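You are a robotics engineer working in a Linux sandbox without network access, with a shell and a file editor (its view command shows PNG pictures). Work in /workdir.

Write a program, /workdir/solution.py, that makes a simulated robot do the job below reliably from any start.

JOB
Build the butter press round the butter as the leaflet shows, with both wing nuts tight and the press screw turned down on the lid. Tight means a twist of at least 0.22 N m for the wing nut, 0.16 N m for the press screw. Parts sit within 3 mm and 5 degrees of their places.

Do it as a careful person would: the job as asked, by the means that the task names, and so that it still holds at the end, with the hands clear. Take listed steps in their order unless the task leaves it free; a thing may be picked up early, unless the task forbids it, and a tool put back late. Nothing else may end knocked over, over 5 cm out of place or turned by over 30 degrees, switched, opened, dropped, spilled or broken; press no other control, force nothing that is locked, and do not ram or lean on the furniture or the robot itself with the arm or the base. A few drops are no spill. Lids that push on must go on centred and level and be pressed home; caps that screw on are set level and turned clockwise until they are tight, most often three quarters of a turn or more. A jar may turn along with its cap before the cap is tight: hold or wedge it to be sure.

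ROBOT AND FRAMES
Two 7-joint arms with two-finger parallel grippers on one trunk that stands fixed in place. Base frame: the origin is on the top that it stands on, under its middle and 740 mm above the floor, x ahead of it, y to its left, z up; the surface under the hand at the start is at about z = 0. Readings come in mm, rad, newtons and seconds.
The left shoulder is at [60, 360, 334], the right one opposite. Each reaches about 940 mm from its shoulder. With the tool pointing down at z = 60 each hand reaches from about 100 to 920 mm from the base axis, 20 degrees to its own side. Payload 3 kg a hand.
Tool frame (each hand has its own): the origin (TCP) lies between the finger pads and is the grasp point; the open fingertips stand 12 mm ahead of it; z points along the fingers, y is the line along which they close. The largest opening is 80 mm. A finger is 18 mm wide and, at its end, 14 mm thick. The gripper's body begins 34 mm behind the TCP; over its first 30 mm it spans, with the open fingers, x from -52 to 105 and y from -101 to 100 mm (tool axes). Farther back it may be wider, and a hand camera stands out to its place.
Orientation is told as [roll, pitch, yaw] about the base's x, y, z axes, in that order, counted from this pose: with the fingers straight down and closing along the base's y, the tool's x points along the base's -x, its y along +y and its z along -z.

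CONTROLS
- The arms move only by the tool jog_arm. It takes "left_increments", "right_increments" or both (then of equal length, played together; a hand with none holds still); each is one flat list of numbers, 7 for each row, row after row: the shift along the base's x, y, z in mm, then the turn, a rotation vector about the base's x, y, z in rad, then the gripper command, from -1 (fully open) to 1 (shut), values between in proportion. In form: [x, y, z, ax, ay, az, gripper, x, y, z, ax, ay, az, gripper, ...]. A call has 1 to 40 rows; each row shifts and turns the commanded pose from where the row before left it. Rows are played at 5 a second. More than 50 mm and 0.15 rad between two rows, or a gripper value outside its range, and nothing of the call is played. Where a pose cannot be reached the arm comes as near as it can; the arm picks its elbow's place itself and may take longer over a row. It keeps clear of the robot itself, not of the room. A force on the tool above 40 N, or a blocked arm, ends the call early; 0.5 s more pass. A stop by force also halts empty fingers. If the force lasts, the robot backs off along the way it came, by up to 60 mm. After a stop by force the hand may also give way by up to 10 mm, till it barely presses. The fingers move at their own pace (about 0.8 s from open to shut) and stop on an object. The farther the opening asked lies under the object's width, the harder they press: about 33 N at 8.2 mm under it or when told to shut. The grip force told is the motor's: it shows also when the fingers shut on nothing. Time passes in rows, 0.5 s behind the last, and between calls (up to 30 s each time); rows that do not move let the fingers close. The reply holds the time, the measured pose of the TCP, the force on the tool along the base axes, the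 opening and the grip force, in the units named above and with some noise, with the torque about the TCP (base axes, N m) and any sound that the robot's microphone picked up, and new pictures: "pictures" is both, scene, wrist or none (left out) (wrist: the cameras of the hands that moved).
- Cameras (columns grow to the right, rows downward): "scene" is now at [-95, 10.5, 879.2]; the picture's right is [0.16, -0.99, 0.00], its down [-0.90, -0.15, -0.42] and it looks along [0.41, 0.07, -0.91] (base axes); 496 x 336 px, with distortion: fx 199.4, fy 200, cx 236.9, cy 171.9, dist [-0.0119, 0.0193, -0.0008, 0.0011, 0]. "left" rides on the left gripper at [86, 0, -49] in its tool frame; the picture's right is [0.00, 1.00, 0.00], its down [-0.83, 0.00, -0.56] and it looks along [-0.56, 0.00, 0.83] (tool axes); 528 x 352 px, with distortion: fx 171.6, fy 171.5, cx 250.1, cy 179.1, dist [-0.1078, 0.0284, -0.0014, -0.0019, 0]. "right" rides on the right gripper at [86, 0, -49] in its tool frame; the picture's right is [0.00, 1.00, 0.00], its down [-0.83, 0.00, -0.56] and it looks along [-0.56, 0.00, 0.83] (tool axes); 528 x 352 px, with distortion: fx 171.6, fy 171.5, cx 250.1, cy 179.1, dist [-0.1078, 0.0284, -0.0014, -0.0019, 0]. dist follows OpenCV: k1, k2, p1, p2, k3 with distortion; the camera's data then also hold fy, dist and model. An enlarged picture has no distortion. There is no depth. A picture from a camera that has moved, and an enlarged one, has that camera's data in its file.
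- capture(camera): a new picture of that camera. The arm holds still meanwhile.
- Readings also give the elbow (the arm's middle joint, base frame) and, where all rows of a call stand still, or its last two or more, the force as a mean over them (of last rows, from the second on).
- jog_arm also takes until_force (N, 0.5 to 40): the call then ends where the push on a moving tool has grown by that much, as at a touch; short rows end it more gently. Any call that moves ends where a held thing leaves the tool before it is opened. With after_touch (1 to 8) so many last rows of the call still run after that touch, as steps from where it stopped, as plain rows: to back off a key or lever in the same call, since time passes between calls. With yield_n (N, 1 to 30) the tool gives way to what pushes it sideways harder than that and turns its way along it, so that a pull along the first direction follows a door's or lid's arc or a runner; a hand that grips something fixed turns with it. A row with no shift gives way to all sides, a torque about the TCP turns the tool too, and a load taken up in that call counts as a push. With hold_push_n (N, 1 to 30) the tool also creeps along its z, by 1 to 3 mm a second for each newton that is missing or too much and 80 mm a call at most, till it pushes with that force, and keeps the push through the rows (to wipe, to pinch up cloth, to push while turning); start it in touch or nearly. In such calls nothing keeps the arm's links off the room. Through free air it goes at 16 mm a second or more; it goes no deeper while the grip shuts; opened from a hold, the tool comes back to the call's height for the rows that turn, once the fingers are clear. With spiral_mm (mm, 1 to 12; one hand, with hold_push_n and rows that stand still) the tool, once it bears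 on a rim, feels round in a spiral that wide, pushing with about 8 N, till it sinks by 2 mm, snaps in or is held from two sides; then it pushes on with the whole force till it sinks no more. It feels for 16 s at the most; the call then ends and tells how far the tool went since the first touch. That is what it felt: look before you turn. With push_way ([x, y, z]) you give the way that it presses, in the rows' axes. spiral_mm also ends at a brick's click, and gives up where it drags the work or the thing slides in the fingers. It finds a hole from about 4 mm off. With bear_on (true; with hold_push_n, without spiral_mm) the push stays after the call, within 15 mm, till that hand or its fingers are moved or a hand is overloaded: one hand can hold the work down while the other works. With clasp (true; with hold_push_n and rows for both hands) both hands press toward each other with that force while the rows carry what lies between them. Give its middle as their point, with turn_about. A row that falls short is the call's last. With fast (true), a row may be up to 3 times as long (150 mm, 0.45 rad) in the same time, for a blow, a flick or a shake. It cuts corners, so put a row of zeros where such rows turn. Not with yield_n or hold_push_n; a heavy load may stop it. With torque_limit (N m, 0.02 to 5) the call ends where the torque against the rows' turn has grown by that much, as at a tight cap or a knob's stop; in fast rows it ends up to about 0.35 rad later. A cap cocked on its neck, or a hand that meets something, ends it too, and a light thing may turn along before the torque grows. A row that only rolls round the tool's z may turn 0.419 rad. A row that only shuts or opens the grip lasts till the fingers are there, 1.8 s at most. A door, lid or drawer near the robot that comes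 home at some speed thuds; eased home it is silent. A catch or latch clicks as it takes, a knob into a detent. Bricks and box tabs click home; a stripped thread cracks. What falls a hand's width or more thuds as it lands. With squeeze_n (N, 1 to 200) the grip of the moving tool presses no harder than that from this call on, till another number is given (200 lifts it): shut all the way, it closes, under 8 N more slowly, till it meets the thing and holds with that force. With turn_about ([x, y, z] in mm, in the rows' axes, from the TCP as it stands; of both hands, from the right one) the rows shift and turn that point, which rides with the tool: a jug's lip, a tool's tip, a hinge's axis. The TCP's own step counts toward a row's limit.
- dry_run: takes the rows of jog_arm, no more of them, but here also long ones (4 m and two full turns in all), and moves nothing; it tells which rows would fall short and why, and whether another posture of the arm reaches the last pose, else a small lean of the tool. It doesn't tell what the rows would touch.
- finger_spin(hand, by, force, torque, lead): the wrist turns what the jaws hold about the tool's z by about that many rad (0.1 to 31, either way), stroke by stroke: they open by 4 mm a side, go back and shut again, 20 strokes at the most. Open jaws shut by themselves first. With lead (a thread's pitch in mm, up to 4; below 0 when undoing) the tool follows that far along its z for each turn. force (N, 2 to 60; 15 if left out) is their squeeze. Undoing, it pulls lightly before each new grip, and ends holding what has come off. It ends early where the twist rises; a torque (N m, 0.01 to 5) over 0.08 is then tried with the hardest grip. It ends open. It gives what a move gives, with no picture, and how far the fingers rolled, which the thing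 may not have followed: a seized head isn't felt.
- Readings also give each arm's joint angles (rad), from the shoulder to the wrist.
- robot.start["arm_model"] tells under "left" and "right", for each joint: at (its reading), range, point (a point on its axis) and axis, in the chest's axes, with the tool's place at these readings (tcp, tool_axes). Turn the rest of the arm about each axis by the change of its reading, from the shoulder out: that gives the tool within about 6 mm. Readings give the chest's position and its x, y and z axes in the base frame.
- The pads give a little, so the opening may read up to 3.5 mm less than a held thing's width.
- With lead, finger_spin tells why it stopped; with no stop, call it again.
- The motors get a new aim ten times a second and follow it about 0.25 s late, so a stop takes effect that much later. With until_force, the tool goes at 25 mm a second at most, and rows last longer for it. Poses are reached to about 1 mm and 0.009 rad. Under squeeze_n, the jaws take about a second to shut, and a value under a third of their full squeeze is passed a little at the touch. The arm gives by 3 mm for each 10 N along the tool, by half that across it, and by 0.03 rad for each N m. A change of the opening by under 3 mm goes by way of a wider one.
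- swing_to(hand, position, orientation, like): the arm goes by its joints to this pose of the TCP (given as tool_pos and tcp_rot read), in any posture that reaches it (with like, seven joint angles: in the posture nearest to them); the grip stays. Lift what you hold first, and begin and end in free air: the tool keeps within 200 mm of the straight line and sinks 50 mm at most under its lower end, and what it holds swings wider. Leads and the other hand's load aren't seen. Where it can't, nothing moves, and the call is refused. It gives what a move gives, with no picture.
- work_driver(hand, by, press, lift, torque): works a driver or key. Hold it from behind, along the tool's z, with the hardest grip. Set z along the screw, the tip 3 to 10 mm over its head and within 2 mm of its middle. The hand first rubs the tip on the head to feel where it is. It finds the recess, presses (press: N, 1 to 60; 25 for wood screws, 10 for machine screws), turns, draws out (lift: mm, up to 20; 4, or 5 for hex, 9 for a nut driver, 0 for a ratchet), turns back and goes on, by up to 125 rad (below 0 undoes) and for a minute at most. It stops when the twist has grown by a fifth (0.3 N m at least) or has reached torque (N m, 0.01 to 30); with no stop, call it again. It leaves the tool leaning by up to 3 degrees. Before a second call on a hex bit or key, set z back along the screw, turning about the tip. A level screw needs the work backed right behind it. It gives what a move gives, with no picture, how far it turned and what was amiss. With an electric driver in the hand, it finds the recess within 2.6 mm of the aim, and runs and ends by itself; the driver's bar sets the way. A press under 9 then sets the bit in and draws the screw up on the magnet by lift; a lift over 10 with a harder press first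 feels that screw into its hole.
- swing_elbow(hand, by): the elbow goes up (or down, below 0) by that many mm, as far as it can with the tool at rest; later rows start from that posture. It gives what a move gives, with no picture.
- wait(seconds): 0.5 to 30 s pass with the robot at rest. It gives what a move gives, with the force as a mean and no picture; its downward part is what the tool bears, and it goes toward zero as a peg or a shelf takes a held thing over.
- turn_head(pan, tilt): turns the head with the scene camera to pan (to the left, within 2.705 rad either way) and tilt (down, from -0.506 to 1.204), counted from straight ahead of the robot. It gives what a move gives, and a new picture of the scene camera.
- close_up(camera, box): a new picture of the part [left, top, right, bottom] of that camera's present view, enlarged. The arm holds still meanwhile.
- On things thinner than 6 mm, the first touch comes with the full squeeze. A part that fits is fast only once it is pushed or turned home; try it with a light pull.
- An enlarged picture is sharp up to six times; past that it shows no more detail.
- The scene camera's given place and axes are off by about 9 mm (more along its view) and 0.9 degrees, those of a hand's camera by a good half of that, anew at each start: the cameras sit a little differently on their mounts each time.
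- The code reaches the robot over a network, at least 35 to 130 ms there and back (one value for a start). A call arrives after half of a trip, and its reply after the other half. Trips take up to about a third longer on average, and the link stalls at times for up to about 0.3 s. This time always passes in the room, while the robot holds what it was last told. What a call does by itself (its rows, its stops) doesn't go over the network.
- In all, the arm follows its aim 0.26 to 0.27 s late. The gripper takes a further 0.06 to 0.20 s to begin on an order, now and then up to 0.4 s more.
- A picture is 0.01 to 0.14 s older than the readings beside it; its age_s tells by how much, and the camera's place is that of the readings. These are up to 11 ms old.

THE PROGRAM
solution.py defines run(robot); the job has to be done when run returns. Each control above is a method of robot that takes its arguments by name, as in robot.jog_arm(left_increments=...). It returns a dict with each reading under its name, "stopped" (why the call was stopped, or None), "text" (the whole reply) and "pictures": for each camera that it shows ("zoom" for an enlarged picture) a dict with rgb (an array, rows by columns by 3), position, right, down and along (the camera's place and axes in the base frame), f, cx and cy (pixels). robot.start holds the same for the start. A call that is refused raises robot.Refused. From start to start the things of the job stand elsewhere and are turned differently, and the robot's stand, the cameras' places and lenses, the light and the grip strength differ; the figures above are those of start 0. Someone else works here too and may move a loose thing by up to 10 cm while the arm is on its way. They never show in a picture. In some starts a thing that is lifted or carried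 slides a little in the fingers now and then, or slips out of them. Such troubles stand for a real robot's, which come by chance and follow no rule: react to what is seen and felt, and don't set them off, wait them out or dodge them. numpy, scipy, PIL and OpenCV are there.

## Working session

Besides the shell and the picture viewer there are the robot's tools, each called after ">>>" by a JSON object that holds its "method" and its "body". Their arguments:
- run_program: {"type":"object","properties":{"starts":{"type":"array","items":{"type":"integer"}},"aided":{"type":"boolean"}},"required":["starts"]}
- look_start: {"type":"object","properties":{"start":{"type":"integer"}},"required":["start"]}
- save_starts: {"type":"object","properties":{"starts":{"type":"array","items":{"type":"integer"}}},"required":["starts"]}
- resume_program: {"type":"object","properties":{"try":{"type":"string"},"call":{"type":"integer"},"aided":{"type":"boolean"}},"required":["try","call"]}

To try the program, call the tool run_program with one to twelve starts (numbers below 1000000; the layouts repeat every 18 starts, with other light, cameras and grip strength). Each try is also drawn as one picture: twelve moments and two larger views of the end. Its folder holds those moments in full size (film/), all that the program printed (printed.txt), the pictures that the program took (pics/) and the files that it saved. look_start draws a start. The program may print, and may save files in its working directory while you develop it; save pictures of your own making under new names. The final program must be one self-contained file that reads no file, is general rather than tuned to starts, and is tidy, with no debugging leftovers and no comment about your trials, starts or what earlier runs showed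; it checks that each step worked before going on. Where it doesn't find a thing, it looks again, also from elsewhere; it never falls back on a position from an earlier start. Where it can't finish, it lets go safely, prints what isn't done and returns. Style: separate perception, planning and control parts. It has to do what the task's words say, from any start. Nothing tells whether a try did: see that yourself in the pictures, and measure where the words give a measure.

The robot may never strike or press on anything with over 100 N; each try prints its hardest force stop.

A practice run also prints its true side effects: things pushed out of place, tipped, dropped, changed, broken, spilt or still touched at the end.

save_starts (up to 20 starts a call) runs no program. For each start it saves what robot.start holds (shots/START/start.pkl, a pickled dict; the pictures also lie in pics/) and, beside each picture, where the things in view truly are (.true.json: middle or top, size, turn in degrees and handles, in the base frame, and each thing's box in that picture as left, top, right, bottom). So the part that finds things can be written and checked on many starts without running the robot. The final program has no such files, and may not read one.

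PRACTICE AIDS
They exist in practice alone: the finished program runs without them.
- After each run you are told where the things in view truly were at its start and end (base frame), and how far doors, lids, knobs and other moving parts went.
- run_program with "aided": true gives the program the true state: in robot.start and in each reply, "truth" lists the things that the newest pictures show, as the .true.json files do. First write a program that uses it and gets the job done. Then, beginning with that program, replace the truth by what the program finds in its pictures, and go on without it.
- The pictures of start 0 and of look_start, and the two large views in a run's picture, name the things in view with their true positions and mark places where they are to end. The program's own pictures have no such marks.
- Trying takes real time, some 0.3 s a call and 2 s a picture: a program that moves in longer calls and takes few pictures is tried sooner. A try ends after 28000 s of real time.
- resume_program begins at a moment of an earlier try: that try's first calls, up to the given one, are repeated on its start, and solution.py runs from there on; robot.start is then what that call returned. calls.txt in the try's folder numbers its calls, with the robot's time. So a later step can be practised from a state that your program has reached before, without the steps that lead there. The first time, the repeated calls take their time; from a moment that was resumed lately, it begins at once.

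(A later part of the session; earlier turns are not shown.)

```bash
cd /workdir && ls && wc -l src/*.py *.py && cat src/a_geometry.py src/b_kit.py
```

```text
ba1.py
ba2.py
ba3.py
ba4.py
build.py
dev.py
dev_reach.py
dv.py
e1.py
e2.py
e3.py
e4.py
kin.py
lg
lib.py
mont.py
pics
runs
scenes.py
shots
solution.py
src
start0
t1.py
t2.py
t3.py
t4.py
tmp
vis0.py
vv.py
x1.py
x2.py
x3.py
xlib.py
   198 src/a_geometry.py
   153 src/b_kit.py
   302 src/c_perception.py
   389 src/d_planning.py
   141 src/e_control.py
   256 src/f_job.py
    17 ba1.py
    11 ba2.py
    30 ba3.py
    29 ba4.py
    12 build.py
    78 dev.py
    29 dev_reach.py
    25 dv.py
    27 e1.py
    37 e2.py
    47 e3.py
    24 e4.py
    25 kin.py
  1519 lib.py
    12 mont.py
    22 scenes.py
  1555 solution.py
    33 t1.py
    30 t2.py
    23 t3.py
    16 t4.py
    99 vis0.py
    17 vv.py
    25 x1.py
    10 x2.py
    28 x3.py
    51 xlib.py
  5270 total
"""Builds the butter press round the butter, step by step as its leaflet shows.

Lengths are in mm, angles in rad, and poses are 4 x 4 matrices in the base frame.
The file has five parts: geometry, the kit, perception, planning and control,
and at the end the job itself.
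"""
import itertools
from dataclasses import dataclass, field

import cv2
import numpy as np
from scipy.spatial.transform import Rotation

# ======================================================================================
# Geometry
# ======================================================================================

UP = np.array([0.0, 0.0, 1.0])


def shift(x=0.0, y=0.0, z=0.0):
    pose = np.eye(4)
    pose[:3, 3] = x, y, z
    return pose


def turn(x=0.0, y=0.0, z=0.0):
    """The pose that turns by the rotation vector (x, y, z)."""
    pose = np.eye(4)
    pose[:3, :3] = cv2.Rodrigues(np.array([x, y, z], float))[0]
    return pose


def inverse(pose):
    result = np.eye(4)
    result[:3, :3] = pose[:3, :3].T
    result[:3, 3] = -pose[:3, :3].T @ pose[:3, 3]
    return result


def apply(pose, points):
    return np.asarray(points, float) @ pose[:3, :3].T + pose[:3, 3]


def rotation_vector(pose):
    return Rotation.from_matrix(pose[:3, :3]).as_rotvec()


def difference(start, end):
    """Shift and rotation vector, in base axes, that lead from one pose to another."""
    return np.r_[end[:3, 3] - start[:3, 3], rotation_vector(end[:3, :3] @ start[:3, :3].T)]


def advance(pose, step):
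    """The opposite of difference."""
    result = turn(*step[3:]) @ pose
    result[:3, 3] = pose[:3, 3] + step[:3]
    return result


def heading(pose):
    return float(np.arctan2(pose[1, 0], pose[0, 0]))


def wrap(angle):
    return (angle + np.pi) % (2 * np.pi) - np.pi


def unit(vectors):
    return vectors / (np.linalg.norm(vectors, axis=-1, keepdims=True) + 1e-12)


def norm(vector):
    return float(np.linalg.norm(vector))


def lean(pose):
    """How far a pose's z is from upright."""
    return float(np.arccos(min(abs(pose[2, 2]), 1)))


DOWN = np.diag([-1.0, 1.0, -1.0, 1.0])       # the tool at roll, pitch and yaw of zero


class Shape:
    """A rigid thing: solid boxes and upright cylinders, and the edges a camera can follow."""

    SPACING = 3.0

    def __init__(self):
        self.boxes, self.cylinders = [], []
        self.points, self.tangents = np.zeros((0, 3)), np.zeros((0, 3))

    def _add_edge(self, points, tangents):
        self.points = np.vstack([self.points, points])
        self.tangents = np.vstack([self.tangents, unit(tangents)])

    def line(self, start, end):
        start, span = np.array(start, float), np.subtract(end, start)
        count = int(np.clip(norm(span) / self.SPACING, 3, 24))
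        steps = np.linspace(0, 1, count + 2)[1:-1, None]
        self._add_edge(start + steps * span, np.tile(span, (count, 1)))
        return self

    def loop(self, corners):
        for start, end in zip(corners, corners[1:] + corners[:1]):
            self.line(start, end)
        return self

    def rectangle(self, x, y, z):
        return self.loop([(x[0], y[0], z), (x[1], y[0], z), (x[1], y[1], z), (x[0], y[1], z)])

    def circle(self, x, y, z, radius):
        angles = np.linspace(0, 2 * np.pi, int(np.clip(3 * radius, 14, 40)), endpoint=False)
        outward = np.c_[np.cos(angles), np.sin(angles), 0 * angles]
        self._add_edge([x, y, z] + radius * outward, np.cross(UP, outward))
        return self

    def solid(self, x, y, z):
        self.boxes.append(np.sort(np.array([x, y, z], float), axis=1).T)
        return self

    def box(self, x, y, z, chamfer=0.0):
        """A solid box with its edges; the lower ones may be chamfered."""
        self.solid(x, y, (z[0] + chamfer, z[1]))
        self.rectangle(x, y, z[1]).rectangle(x, y, z[0] + chamfer)
        for corner in itertools.product(x, y):
            self.line((*corner, z[0] + chamfer), (*corner, z[1]))
        if chamfer:
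            x, y = ((low + chamfer, high - chamfer) for low, high in (sorted(x), sorted(y)))
            self.solid(x, y, z).rectangle(x, y, z[0])
        return self

    def cylinder(self, x, y, radius, z, rims=()):
        self.cylinders.append((x, y, radius, *z))
        for height in rims:
            self.circle(x, y, height, radius)
        return self

    def joined(self, other, pose):
        """This shape together with another that stands upright in it."""
        whole = Shape()
        corners = (apply(pose, list(itertools.product(*box.T))) for box in other.boxes)
        whole.boxes = self.boxes + [np.array([points.min(0), points.max(0)]) for points in corners]
        whole.cylinders = self.cylinders + [(*apply(pose, [x, y, 0])[:2], radius, low + pose[2, 3], high + pose[2, 3])
                                            for x, y, radius, low, high in other.cylinders]
        whole._add_edge(self.points, self.tangents)
        whole._add_edge(apply(pose, other.points), other.tangents @ pose[:3, :3].T)
        return whole

    def hull_boxes(self):
        """Lower and upper corners of boxes that hold all the solids."""
        rounds = [[(x - r, y - r, low), (x + r, y + r, high)] for x, y, r, low, high in self.cylinders]
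        return np.array(self.boxes + rounds, float)

    def corners(self):
        boxes = self.hull_boxes()
        return np.array(list(itertools.product(*zip(boxes[:, 0].min(0), boxes[:, 1].max(0)))))

    def centre(self):
        return self.corners().mean(0)

    def edges_from(self, eye):
        """Points and tangents of all edges, with the cylinders' outlines as seen from eye."""
        points, tangents = [self.points], [self.tangents]
        for x, y, radius, low, high in self.cylinders:
            distance = np.hypot(eye[0] - x, eye[1] - y)
            if distance > radius:
                heights = np.linspace(low, high, int(np.clip((high - low) / 2.5, 4, 14)) + 2)[1:-1]
                toward = np.arctan2(eye[1] - y, eye[0] - x)
                for angle in toward + np.array([-1, 1]) * np.arccos(radius / distance):
                    foot = [x + radius * np.cos(angle), y + radius * np.sin(angle), 0]
                    points.append(foot + heights[:, None] * UP)
                    tangents.append(np.tile(UP, (len(heights), 1)))
        return np.vstack(points), np.vstack(tangents)

    def blocks(self, eye, points, shrink=0.2):
        """Which of the straight ways from eye to the points pass through a solid."""
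        way = points - eye
        way[np.abs(way) < 1e-9] = 1e-9
        blocked = np.zeros(len(points), bool)
        for low, high in self.boxes:
            a, b = (low + shrink - eye) / way, (high - shrink - eye) / way
            blocked |= np.minimum(a, b).max(1).clip(min=0) < np.maximum(a, b).min(1).clip(max=1)
        for x, y, radius, low, high in self.cylinders:
            offset = eye[:2] - [x, y]
            square = (way[:, :2] ** 2).sum(1)
            middle = -way[:, :2] @ offset / square
            half = middle ** 2 - (offset @ offset - (radius - shrink) ** 2) / square
            half = np.sqrt(half.clip(min=0))
            a, b = (low + shrink - eye[2]) / way[:, 2], (high - shrink - eye[2]) / way[:, 2]
            enter = np.maximum(middle - half, np.minimum(a, b)).clip(min=0)
            blocked |= enter < np.minimum(middle + half, np.maximum(a, b)).clip(max=1)
        return blocked


def span(half):
    return (-half, half)


# ======================================================================================
# The kit. A part's origin is the middle of its underside; the board's x is its long axis.
# ======================================================================================

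TOP = 28.0                      # height of the board's top
RIM = TOP + 64.0                # height of the mould's rim
SHOULDER, STUD = 126.0, 158.0   # heights of the posts' shoulders and of their threaded tips
POST = 108.0                    # from the board's middle to a post

# Colours as redness, blueness and brightness against the mat (logarithms), and their spreads.
DARK_WOOD = (0.41, -0.08, -0.40), (0.12, 0.12, 0.45)
BROWN_WOOD = (0.47, -0.28, -0.25), (0.10, 0.12, 0.60)
AMBER_WOOD = (0.40, -0.28, 0.15), (0.10, 0.12, 0.40)
PALE_WOOD = (0.30, -0.17, 0.33), (0.10, 0.12, 0.35)
YELLOW = (0.23, -0.38, 0.52), (0.10, 0.15, 0.35)
BRASS = (0.35, -0.65, 0.10), (0.22, 0.33, 1.00)
WHITE = (0.16, 0.07, 0.50), (0.09, 0.10, 0.40)


@dataclass(eq=False)
class Kind:
    """A sort of thing as it stands on the table."""
    shape: Shape
    foot: float                 # height of its underside
    patches: list               # colour, x values, y values and height of spots on its upper faces
    period: float = np.pi       # the turn after which it looks the same; 0 if it is round
    holder: str = ""            # what it comes standing in
    sockets: tuple = ()         # and where in that


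@dataclass(eq=False)
class Thing:
    name: str
    shape: Shape
    pose: np.ndarray = field(default_factory=shift)
    kind: Kind = None

    def centre(self):
        return apply(self.pose, self.shape.centre())

    def at(self, pose):
        return Thing(self.name, self.shape, pose, self.kind)


def board_shape():
    shape = Shape().box(span(130), span(70), (0, TOP)).rectangle(span(35.7), span(17.6), TOP)
    for sign in (-1, 1):
        shape.rectangle(span(78.75), (sign * 26.9, sign * 42.1), TOP)
        shape.cylinder(sign * POST, 0, 12, (TOP, TOP + 3), rims=[TOP + 3])
        shape.cylinder(sign * POST, 0, 8, (TOP + 3, SHOULDER), rims=[SHOULDER])
        shape.cylinder(sign * POST, 0, 4, (SHOULDER, STUD))
    return shape


def side_shape():
    """The grooves face the side's +y."""
    shape = Shape().solid(span(78), (-7, 2), (0, 74))
    for x in (-78, -63.5), span(49.5), (63.5, 78):
        shape.solid(x, (0, 7), (0, 74))
    half = [(78, -7), (78, 7), (63.5, 7), (63.5, 2), (49.5, 2), (49.5, 7)]
    outline = half + [(-x, y) for x, y in half[::-1]]
    for x, y in itertools.product(span(78), span(7)):
        shape.line((x, y, 2), (x, y, 74))
    return shape.loop([(x, y, 74) for x, y in outline]).rectangle(span(78), span(7), 2)


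def clamp_shape():
    shape = Shape().solid(span(6.5), span(49.25), (29, 36)).rectangle(span(6.5), span(49.25), 36)
    for sign in (-1, 1):
        shape.solid(span(6.5), (sign * 42, sign * 49.25), (0, 36))
        shape.line((sign * 6.5, -42, 29), (sign * 6.5, 42, 29))
        for x in span(6.5):
            shape.line((x, sign * 49.25, 2), (x, sign * 49.25, 36)).line((x, sign * 42, 2), (x, sign * 42, 29))
    return shape


def crossbar_shape():
    shape = Shape().box(span(125), span(17), (0, 20)).circle(0, 0, 22, 12).circle(0, 0, 22, 7)
    return shape.circle(-POST, 0, 20, 4.7).circle(POST, 0, 20, 4.7)


def nut_shape():
    shape = Shape().cylinder(0, 0, 8.5, (0, 13), rims=[12.5]).circle(0, 0, 13, 4)
    for sign in (-1, 1):
        shape.solid((sign * 8, sign * 15), span(2), (7, 15)).solid((sign * 14, sign * 20), span(2), (13, 22))
        for y in span(2):
            wing = [(sign * x, y, z) for x, z in ((8.5, 14.5), (15, 22), (20, 22), (21, 16), (16, 9))]
            for start, end in zip(wing, wing[1:]):
                shape.line(start, end)
    return shape


def screw_shape():
    shape = Shape().cylinder(0, 0, 4.5, (0, 14)).cylinder(0, 0, 6, (14, 52))
    return shape.cylinder(0, 0, 20.3, (52, 72), rims=[53, 71])


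def butter_shape():
    shape = Shape().solid(span(45), span(23), (0, 39)).rectangle(span(45.2), span(23.2), 39.2)
    for corner in itertools.product(span(45.2), span(23.2)):
        shape.line((*corner, 2), (*corner, 38))
    return shape.rectangle(span(45.2), span(23.2), 0.8)


KINDS = {
    "board": Kind(board_shape(), 0, [(DARK_WOOD, (-120, -60, 0, 60, 120), (-56, 56), TOP)]),
    "crossbar": Kind(crossbar_shape(), 0, [(DARK_WOOD, (-90, -60, -30, 30, 60, 90), (0,), 20)]),
    "rack": Kind(Shape().box(span(90), span(48), (0, 18)), 0, [(BROWN_WOOD, (-84, 84), (-42, 0, 42), 18)]),
    "side": Kind(side_shape(), 8, [(PALE_WOOD, (-70, -35, 0, 35, 70), (0,), 74)], 2 * np.pi, "rack", [(0, 26)]),
    "block": Kind(Shape().box(span(85), span(43), (0, 24)), 0, [(BROWN_WOOD, (-78, -30, 28, 78), (-37, 37), 24)]),
    "end": Kind(Shape().box(span(6.5), span(32), (0, 64), chamfer=2), 8,
                [(PALE_WOOD, (0,), (-24, -8, 8, 24), 64)], np.pi, "block", [(-60, 0), (0, 0)]),
    "screw": Kind(screw_shape(), 8, [(DARK_WOOD, (-11, 0, 11), (-11, 0, 11), 72)], 0, "block", [(57.5, 0)]),
    "butter": Kind(butter_shape(), 4, [(YELLOW, (-35, 0, 35), (-14, 14), 40)]),
    "lid": Kind(Shape().box(span(49), span(26.5), (0, 14), chamfer=2).cylinder(0, 0, 12, (14, 34), rims=[34]), 0,
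                [(PALE_WOOD, (-40, 40), (-18, 18), 14), (DARK_WOOD, (-5, 5), (-5, 5), 34)]),
    "plate": Kind(Shape().box(span(49), span(26.5), (6, 18)).solid(span(35), span(17), (0, 6)), 0,
                  [(AMBER_WOOD, (-40, 0, 40), (-18, 0, 18), 18)]),
    "clamp": Kind(clamp_shape(), 0, [(BRASS, (0,), (-40, -20, 0, 20, 40), 36)]),
    "nut": Kind(nut_shape(), 0, [(BRASS, (0,), (-6, 6), 13), (BRASS, (-17, 17), (0,), 22),
                                 (BRASS, (-11, 11), (0,), 17)]),
}
COUNTS = {"side": 2, "end": 2, "clamp": 2, "nut": 2}
DISH = Shape().solid(span(62), span(42), (-4, 8))       # under the butter, from the butter's origin
LEAFLET_LEAN = 0.46
CLUTTER_HEIGHT = 100.0


def finger_shape(opening):
    shape = Shape()
    for sign in (-1, 1):
        for x, y, z in (9.5, (0, 14.5), (-8, 12)), (11, (7, 22), (-19, -8)), (13, (10, 27), (-34, -19)):
            shape.solid(span(x), sign * (opening / 2 + np.array(y)), z)
    return shape


HAND_BODY = (Shape().solid(span(22), span(101), (-50, -34)).solid(span(32), span(101), (-100, -50))
             .solid((-52, 0), span(15), (-76, -44))             # the plug
             .solid((0, 105), span(16), (-80, -34))             # the camera and its bracket
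             .solid(span(50), span(90), (-260, -100)))          # the wrist


def visible_hand(opening):
    """What the hand's camera sees of its own hand."""
    return finger_shape(opening + 0.6).solid(span(23), span(101), (-70, -35))


def hand_shape(opening):
    shape = finger_shape(opening)
    shape.boxes += HAND_BODY.boxes
    return shape
```

```bash
cd /workdir && cat src/c_perception.py
```

```text
# ======================================================================================
# Perception
# ======================================================================================

ON_TABLE = np.array([8, 8, 0, 0, 0, 0.15])      # how far a fit may shift and turn a standing thing


class View:
    """An undistorted picture; mount corrects the camera's stated pose."""

    def __init__(self, picture, mount, fingers=()):
        self.image = cv2.GaussianBlur(picture["rgb"].astype(np.float32), (0, 0), 0.8)
        self.focal = picture["f"]
        self.middle = np.array([picture["cx"], picture["cy"]]) - 0.5
        self.stated = shift(*picture["position"])
        axes = np.array([picture["right"], picture["down"], picture["along"]]).T
        self.stated[:3, :3] = Rotation.from_matrix(axes).as_matrix()
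        self.mount, self.fingers = mount, list(fingers)

    @property
    def pose(self):
        return self.stated @ self.mount.pose

    @property
    def eye(self):
        return self.pose[:3, 3]

    def project(self, points):
        local = apply(inverse(self.pose), points)
        return local[..., :2] / local[..., 2:].clip(min=1) * self.focal + self.middle

    def shows(self, points, scene=(), border=4):
        """Which points lie in the picture with nothing in front of them."""
        pixels = self.project(points)
        shown = ((pixels > border) & (pixels < np.array(self.image.shape[1::-1]) - 1 - border)).all(1)
        for things, shrink in (scene, 0.2), (self.fingers, -1.5):
            for thing in things:
                local = inverse(thing.pose)
                shown[shown] = ~thing.shape.blocks(apply(local, self.eye), apply(local, points[shown]), shrink)
        return shown

    def colours(self):
        """Redness, blueness and brightness of each pixel against the mat, which is the least red thing."""
        red, green, blue = np.log(self.image + 8).transpose(2, 0, 1)
        colours = np.dstack([red - green, blue - green, green])
        return colours - np.median(colours[red - green < np.percentile(red - green, 40)], axis=0)


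def sample(image, pixels):
    pixels = (pixels if pixels.ndim > 2 else pixels[None]).astype(np.float32)
    return cv2.remap(image, pixels, None, cv2.INTER_LINEAR, borderMode=cv2.BORDER_REPLICATE)


def likeness(colours, colour):
    return np.exp(-0.5 * (((colours - colour[0]) / colour[1]) ** 2).sum(-1)).astype(np.float32)


class EdgeMatch:
    """The visible edge points of a thing, and the edges that a view shows across each of them."""

    def __init__(self, view, thing, scene, reach):
        self.view, self.thing = view, thing
        points, tangents = thing.shape.edges_from(apply(inverse(thing.pose), view.eye))
        shown = view.shows(apply(thing.pose, points), [thing] + [other for other in scene if other is not thing])
        self.points, self.share = points[shown], shown.mean()
        self.pixels = view.project(apply(thing.pose, self.points))
        along = unit(view.project(apply(thing.pose, self.points + 0.1 * tangents[shown])) - self.pixels)
        self.normals = along[:, ::-1] * [1, -1]
        self.scale = view.focal / max(norm(thing.centre() - view.eye), 70)      # pixels to a mm
        self.blur = np.hypot(0.6, 0.3 * self.scale)
        if len(self.points):
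            self._search(along, min(reach * self.scale, 40) + 3 * self.blur + 2)

    def _search(self, along, reach):
        steps = np.arange(-np.ceil(reach), np.ceil(reach) + 0.1, 0.5)
        across = self.pixels[:, None] + steps[:, None] * self.normals[:, None]
        profile = np.mean([sample(self.view.image, across + k * along[:, None]) for k in (-2, 0, 2)], axis=0)
        slope = np.linalg.norm(profile[:, 2:] - profile[:, :-2], axis=2)
        before, peak, after = slope[:, :-2], slope[:, 1:-1], slope[:, 2:]
        contrast = (peak / (0.035 * profile[:, 2:-2].mean(2) + 2.5)) ** 2
        self.strengths = contrast / (1 + contrast) * ((peak > before) & (peak >= after))
        self.offsets = steps[2:-2] + 0.25 * (before - after) / np.minimum(before - 2 * peak + after, -1e-6)

    def errors(self, spread):
        """For each point the way to its likeliest edge, in pixels, and how well that edge agrees."""
        moved = self.view.project(apply(self.thing.pose, self.points)) - self.pixels
        gaps = self.offsets - (moved * self.normals).sum(1)[:, None]
        agreement = self.strengths * np.exp(-0.5 * (gaps / spread) ** 2)
        best = np.arange(len(gaps)), agreement.argmax(1)
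        return gaps[best], agreement[best]

    def jacobian(self, frame):
        """How the points move across their edges when they are shifted and turned in a frame."""
        points, camera = apply(self.thing.pose, self.points), self.view.pose
        local = apply(inverse(camera), points)
        depthwise = -(self.normals * local[:, :2]).sum(1) / local[:, 2]
        pull = np.c_[self.normals, depthwise] * (self.view.focal / local[:, 2:]) @ camera[:3, :3].T
        return np.c_[pull @ frame[:3, :3], np.cross(points - frame[:3, 3], pull) @ frame[:3, :3]]


def match_edges(views, things, scene, reach):
    matches = [EdgeMatch(view, thing, scene, reach) for view in views for thing in things]
    return [match for match in matches if len(match.points) >= 8]


def agreement(views, thing, scene):
    """How well the views show the thing's edges where its pose puts them, from 0 to 1."""
    matches = match_edges(views, [thing], scene, 0)
    return float(np.concatenate([m.errors(1.3 * m.blur)[1] for m in matches]).mean()) if matches else 0.0


def fit(views, things, loose, scene, reach=4.0, pivot=shift()):
    """Lays the things' edges on those in the views by changing the poses in loose.

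    loose maps things and camera mounts to the shifts and turns that they are allowed about
    the pivot, a frame in their own axes. reach is how far, in mm, the edges may be off.
    """
    slots = {item: slice(6 * k, 6 * k + 6) for k, item in enumerate(loose)}
    stiffness = 1 / np.concatenate(list(loose.values())).clip(min=1e-6) ** 2
    change = np.zeros(len(stiffness))
    for off in np.geomspace(reach, 0.2, 3 + int(reach > 3) + int(reach > 8)):
        matches = match_edges(views, things, scene, 1.5 * off)
        for narrowing in 0.9, 0.7, 0.5, 0.4:
            normal, pull = np.diag(stiffness), -stiffness * change
            for match in matches:
                spread = np.hypot(1.3 * match.blur, narrowing * off * match.scale)
                gaps, weights = match.errors(spread)
                rows = np.zeros((len(gaps), len(change)))
                if match.thing in slots:
                    rows[:, slots[match.thing]] = match.jacobian(match.thing.pose @ pivot)
                if match.view.mount in slots:
                    rows[:, slots[match.view.mount]] = -match.jacobian(match.view.pose @ pivot)
                weighted = rows.T * weights / (2 * spread) ** 2
                normal, pull = normal + weighted @ rows, pull + weighted @ gaps
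            step = np.linalg.solve(normal, pull)
            change += step
            for item, slot in slots.items():
                item.pose = item.pose @ pivot @ advance(shift(), step[slot]) @ inverse(pivot)


class PlanView:
    """A view redrawn as seen from straight above, one map for each height, to search things in."""

    CELL, DIRECTIONS = 2.0, 12
    REGION = (0, 740), (-620, 700)

    def __init__(self, view):
        self.view, self.colours, self.maps = view, view.colours(), {}
        cells = np.stack(np.meshgrid(*(np.arange(*ends, 10.0) for ends in self.REGION), [0.0]), -1).reshape(-1, 3)
        cells = cells[view.shows(cells), :2]
        axes = [np.arange(low, high, self.CELL) for low, high in zip(cells.min(0) - 10, cells.max(0) + 10)]
        self.grid = np.stack(np.meshgrid(*axes, indexing="ij"), -1)
        self.free = None
        self.claim([])

    def claim(self, things, margin=-1.5):
        """Leaves only those pixels free that neither the fingers nor these things cover."""
        self.free = np.pad(np.ones(np.subtract(self.colours.shape[:2], 4), np.float32), 2)
        for thing in things + self.view.fingers:
            for low, high in thing.shape.hull_boxes():
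                corners = apply(thing.pose, list(itertools.product(*zip(low - margin, high + margin))))
                cv2.fillConvexPoly(self.free, cv2.convexHull(self.view.project(corners).round().astype(np.int32)), 0)

    def redraw(self, image, height):
        return sample(image, self.view.project(np.dstack([self.grid, np.full(self.grid.shape[:2], height)])))

    def colour_map(self, colour, height):
        return self.redraw(likeness(self.colours, colour) * self.free, height)

    def edge_maps(self, height):
        """For each direction, how surely an edge that runs that way passes through each cell."""
        if height not in self.maps:
            image = self.redraw(np.log(self.view.image + 20), height)
            x, y = (cv2.Sobel(image, cv2.CV_32F, *order) / 8 for order in ((0, 1), (1, 0)))
            xx, xy, yy = (x * x).sum(2), (x * y).sum(2), (y * y).sum(2)
            ways = np.linspace(0, 2 * np.pi, self.DIRECTIONS, endpoint=False, dtype=np.float32)[:, None, None]
            along = (xx + yy) / 2 + (xx - yy) / 2 * np.cos(ways) + xy * np.sin(ways)
            self.maps[height] = (xx + yy - along) / (xx + yy + 5 * along + 0.04 ** 2)
        return self.maps[height]

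    def gather(self, maps, layers, cells, points):
        """For each cell the mean over points, counted from that cell, each read from its layer of maps."""
        strides = [maps.shape[2], 1]
        offsets = layers * maps[0].size + np.round(points[:, :2] / self.CELL).astype(int) @ strides
        return maps.take(offsets[:, None] + cells @ strides, mode="clip").mean(0)

    def guesses(self, kind, count):
        """The likeliest poses of a standing thing of this kind, by its upper edges and its colours."""
        shape = kind.shape
        upper = (np.abs(shape.tangents[:, 2]) < 0.8) & ~shape.blocks(1e5 * UP, shape.points)
        upper &= shape.points[:, 2] > min(height for *_, height in kind.patches) - 3
        chosen = np.flatnonzero(upper)[::max(1, upper.sum() // 50)]
        points, slants = shape.points[chosen], np.arctan2(shape.tangents[chosen, 1], shape.tangents[chosen, 0])
        heights, levels = np.unique(kind.foot + 2 * np.round(points[:, 2] / 2), return_inverse=True)
        edges = np.concatenate([self.edge_maps(height) for height in heights])
        tints = np.array([self.colour_map(colour, kind.foot + height) for colour, *_, height in kind.patches])
        spots = np.array([(x, y, k) for k, (_, xs, ys, _) in enumerate(kind.patches) for x in xs for y in ys])
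        cells = np.argwhere(cv2.blur(tints.max(0), (15, 15)) > 0.04)
        best, best_yaw = np.zeros((2, *self.grid.shape[:2]), np.float32)
        steps = int(kind.period * np.hypot(*points[:, :2].T).max() / 3.5) + 1
        for yaw in np.linspace(0, min(kind.period, np.pi), steps, endpoint=False):
            tint = self.gather(tints, spots[:, 2], cells, apply(turn(z=yaw), spots))
            likely = cells[tint > 0.15]
            ways = np.round((slants + yaw) / np.pi * self.DIRECTIONS).astype(int) % self.DIRECTIONS
            score = self.gather(edges, levels * self.DIRECTIONS + ways, likely, apply(turn(z=yaw), points))
            score *= tint[tint > 0.15] ** 0.4
            better = score > best[tuple(likely.T)]
            best[tuple(likely[better].T)], best_yaw[tuple(likely[better].T)] = score[better], yaw
        peaks = map(tuple, np.argwhere((best == cv2.dilate(best, np.ones((7, 7)))) & (best > 0.2)))
        peaks = sorted(peaks, key=lambda cell: -best[cell])[:count]
        return [shift(*self.grid[cell], kind.foot) @ turn(z=best_yaw[cell]) for cell in peaks]

    def tint(self, thing):
        """How well the thing's spots have their colours, from 0 to 1."""
        values = []
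        for colour, xs, ys, height in thing.kind.patches:
            pixels = self.view.project(apply(thing.pose, list(itertools.product(xs, ys, [height]))))
            values.append(np.mean(likeness(sample(self.colours, pixels), colour) * sample(self.free, pixels)))
        return float(np.prod(values) ** (1 / len(values)))

    def outlines(self, mask, least):
        """The table points of each patch of a mask that has at least so many square mm."""
        count, labels = cv2.connectedComponents(cv2.morphologyEx(mask.astype(np.uint8), cv2.MORPH_OPEN, np.ones((2, 2))))
        patches = (self.grid[labels == label] for label in range(1, count))
        return [patch for patch in patches if len(patch) * self.CELL ** 2 > least]

    def leaflets(self):
        """The white sheets that lean away from the robot, found by their edges on the table."""
        found = []
        for patch in self.outlines(self.colour_map(WHITE, 0) > 0.25, 2000):
            ys, first = np.unique(patch[:, 1], return_index=True)
            xs = patch[first, 0]
            slants = np.linspace(-0.4, 0.4, 81)
            gaps = xs - slants[:, None] * ys
            fronts = np.percentile(gaps, 25, axis=1)
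            on_edge = np.abs(gaps - fronts[:, None]) < 3
            k = on_edge.sum(1).argmax()
            low, high = ys[on_edge[k]][[0, -1]]
            if on_edge[k].sum() * self.CELL > 130 and xs.min() > 300:
                middle = (low + high) / 2
                pose = shift(fronts[k] + slants[k] * middle - 3, middle) @ turn(z=-slants[k]) @ turn(y=LEAFLET_LEAN)
                found.append(Thing("leaflet", Shape().solid((0, 60), span((high - low) / 2 + 2), (0, 300)), pose))
        return found

    def clutter(self, known):
        """Whatever is neither mat nor a known thing, as boxes to keep clear of."""
        self.claim(known, margin=8)
        redness, blueness, brightness = self.colours.transpose(2, 0, 1)
        foreign = redness + 0.15 * brightness.clip(-0.3, 0.5) > 0.14
        found = []
        for patch in self.outlines(self.redraw(foreign * self.free, 0) > 0.5, 500):
            middle, size, degrees = cv2.minAreaRect(patch.astype(np.float32))
            shape = Shape().solid(span(size[0] / 2), span(size[1] / 2), (0, CLUTTER_HEIGHT))
            found.append(Thing("clutter", shape, shift(*middle) @ turn(z=np.radians(degrees))))
        return found


def settle(views, thing, scene, reach=4.0):
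    """Fits a standing thing, both ways round if they differ, and tells how well it agrees."""
    trials = [thing.at(thing.pose @ turn(z=yaw)) for yaw in ([0, np.pi] if thing.kind.period > np.pi else [0])]
    others = [other for other in scene if other is not thing]
    for trial in trials:
        fit(views, [trial], {trial: ON_TABLE * [1, 1, 1, 1, 1, trial.kind.period > 0]}, others, reach)
    scores = [agreement(views, trial, others) for trial in trials]
    thing.pose = trials[int(np.argmax(scores))].pose
    return max(scores)


def overlaps(thing, scene):
    """Whether the thing's middle lies within another part of the kit, other than its holder."""
    for other in scene:
        if other.kind and other.name != thing.kind.holder:
            middle, corners = apply(inverse(other.pose), thing.centre()), other.shape.corners()
            if (middle > corners.min(0) - 3).all() and (middle < corners.max(0) + 3).all():
                return True
    return False


def detect(plans, name, scene, least=0.45):
    """A thing of this kind that is not in the scene yet, or None. Its holder is searched first."""
    kind = KINDS[name]
    holders = [thing for thing in scene if thing.name == kind.holder]
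    sockets = [holder.pose @ turn(z=yaw) @ shift(*socket, kind.foot)
               for holder in holders for yaw in (0, np.pi) for socket in kind.sockets]
    for plan in plans:
        plan.claim([thing for thing in scene if thing not in holders])
    for anywhere, least in (False, 0.3), (True, least):
        rated = []
        for plan in plans:
            for pose in plan.guesses(kind, 3) if anywhere else sockets:
                thing = Thing(name, kind.shape, pose, kind)
                shown = plan.view.shows(apply(pose, kind.shape.points)).mean()
                if shown > 0.6 and plan.tint(thing) > 0.05:
                    rated.append((settle([plan.view], thing, scene) * plan.tint(thing) ** 0.3 * shown, thing))
        rated = [(score, thing) for score, thing in rated if not overlaps(thing, scene)]
        score, thing = max(rated, key=lambda pair: pair[0], default=(0, None))
        note('detect', name, anywhere, sorted([r[0] for r in rated])[::-1][:4])  # DEBUG
        if score > least:
            return thing
    return None
```

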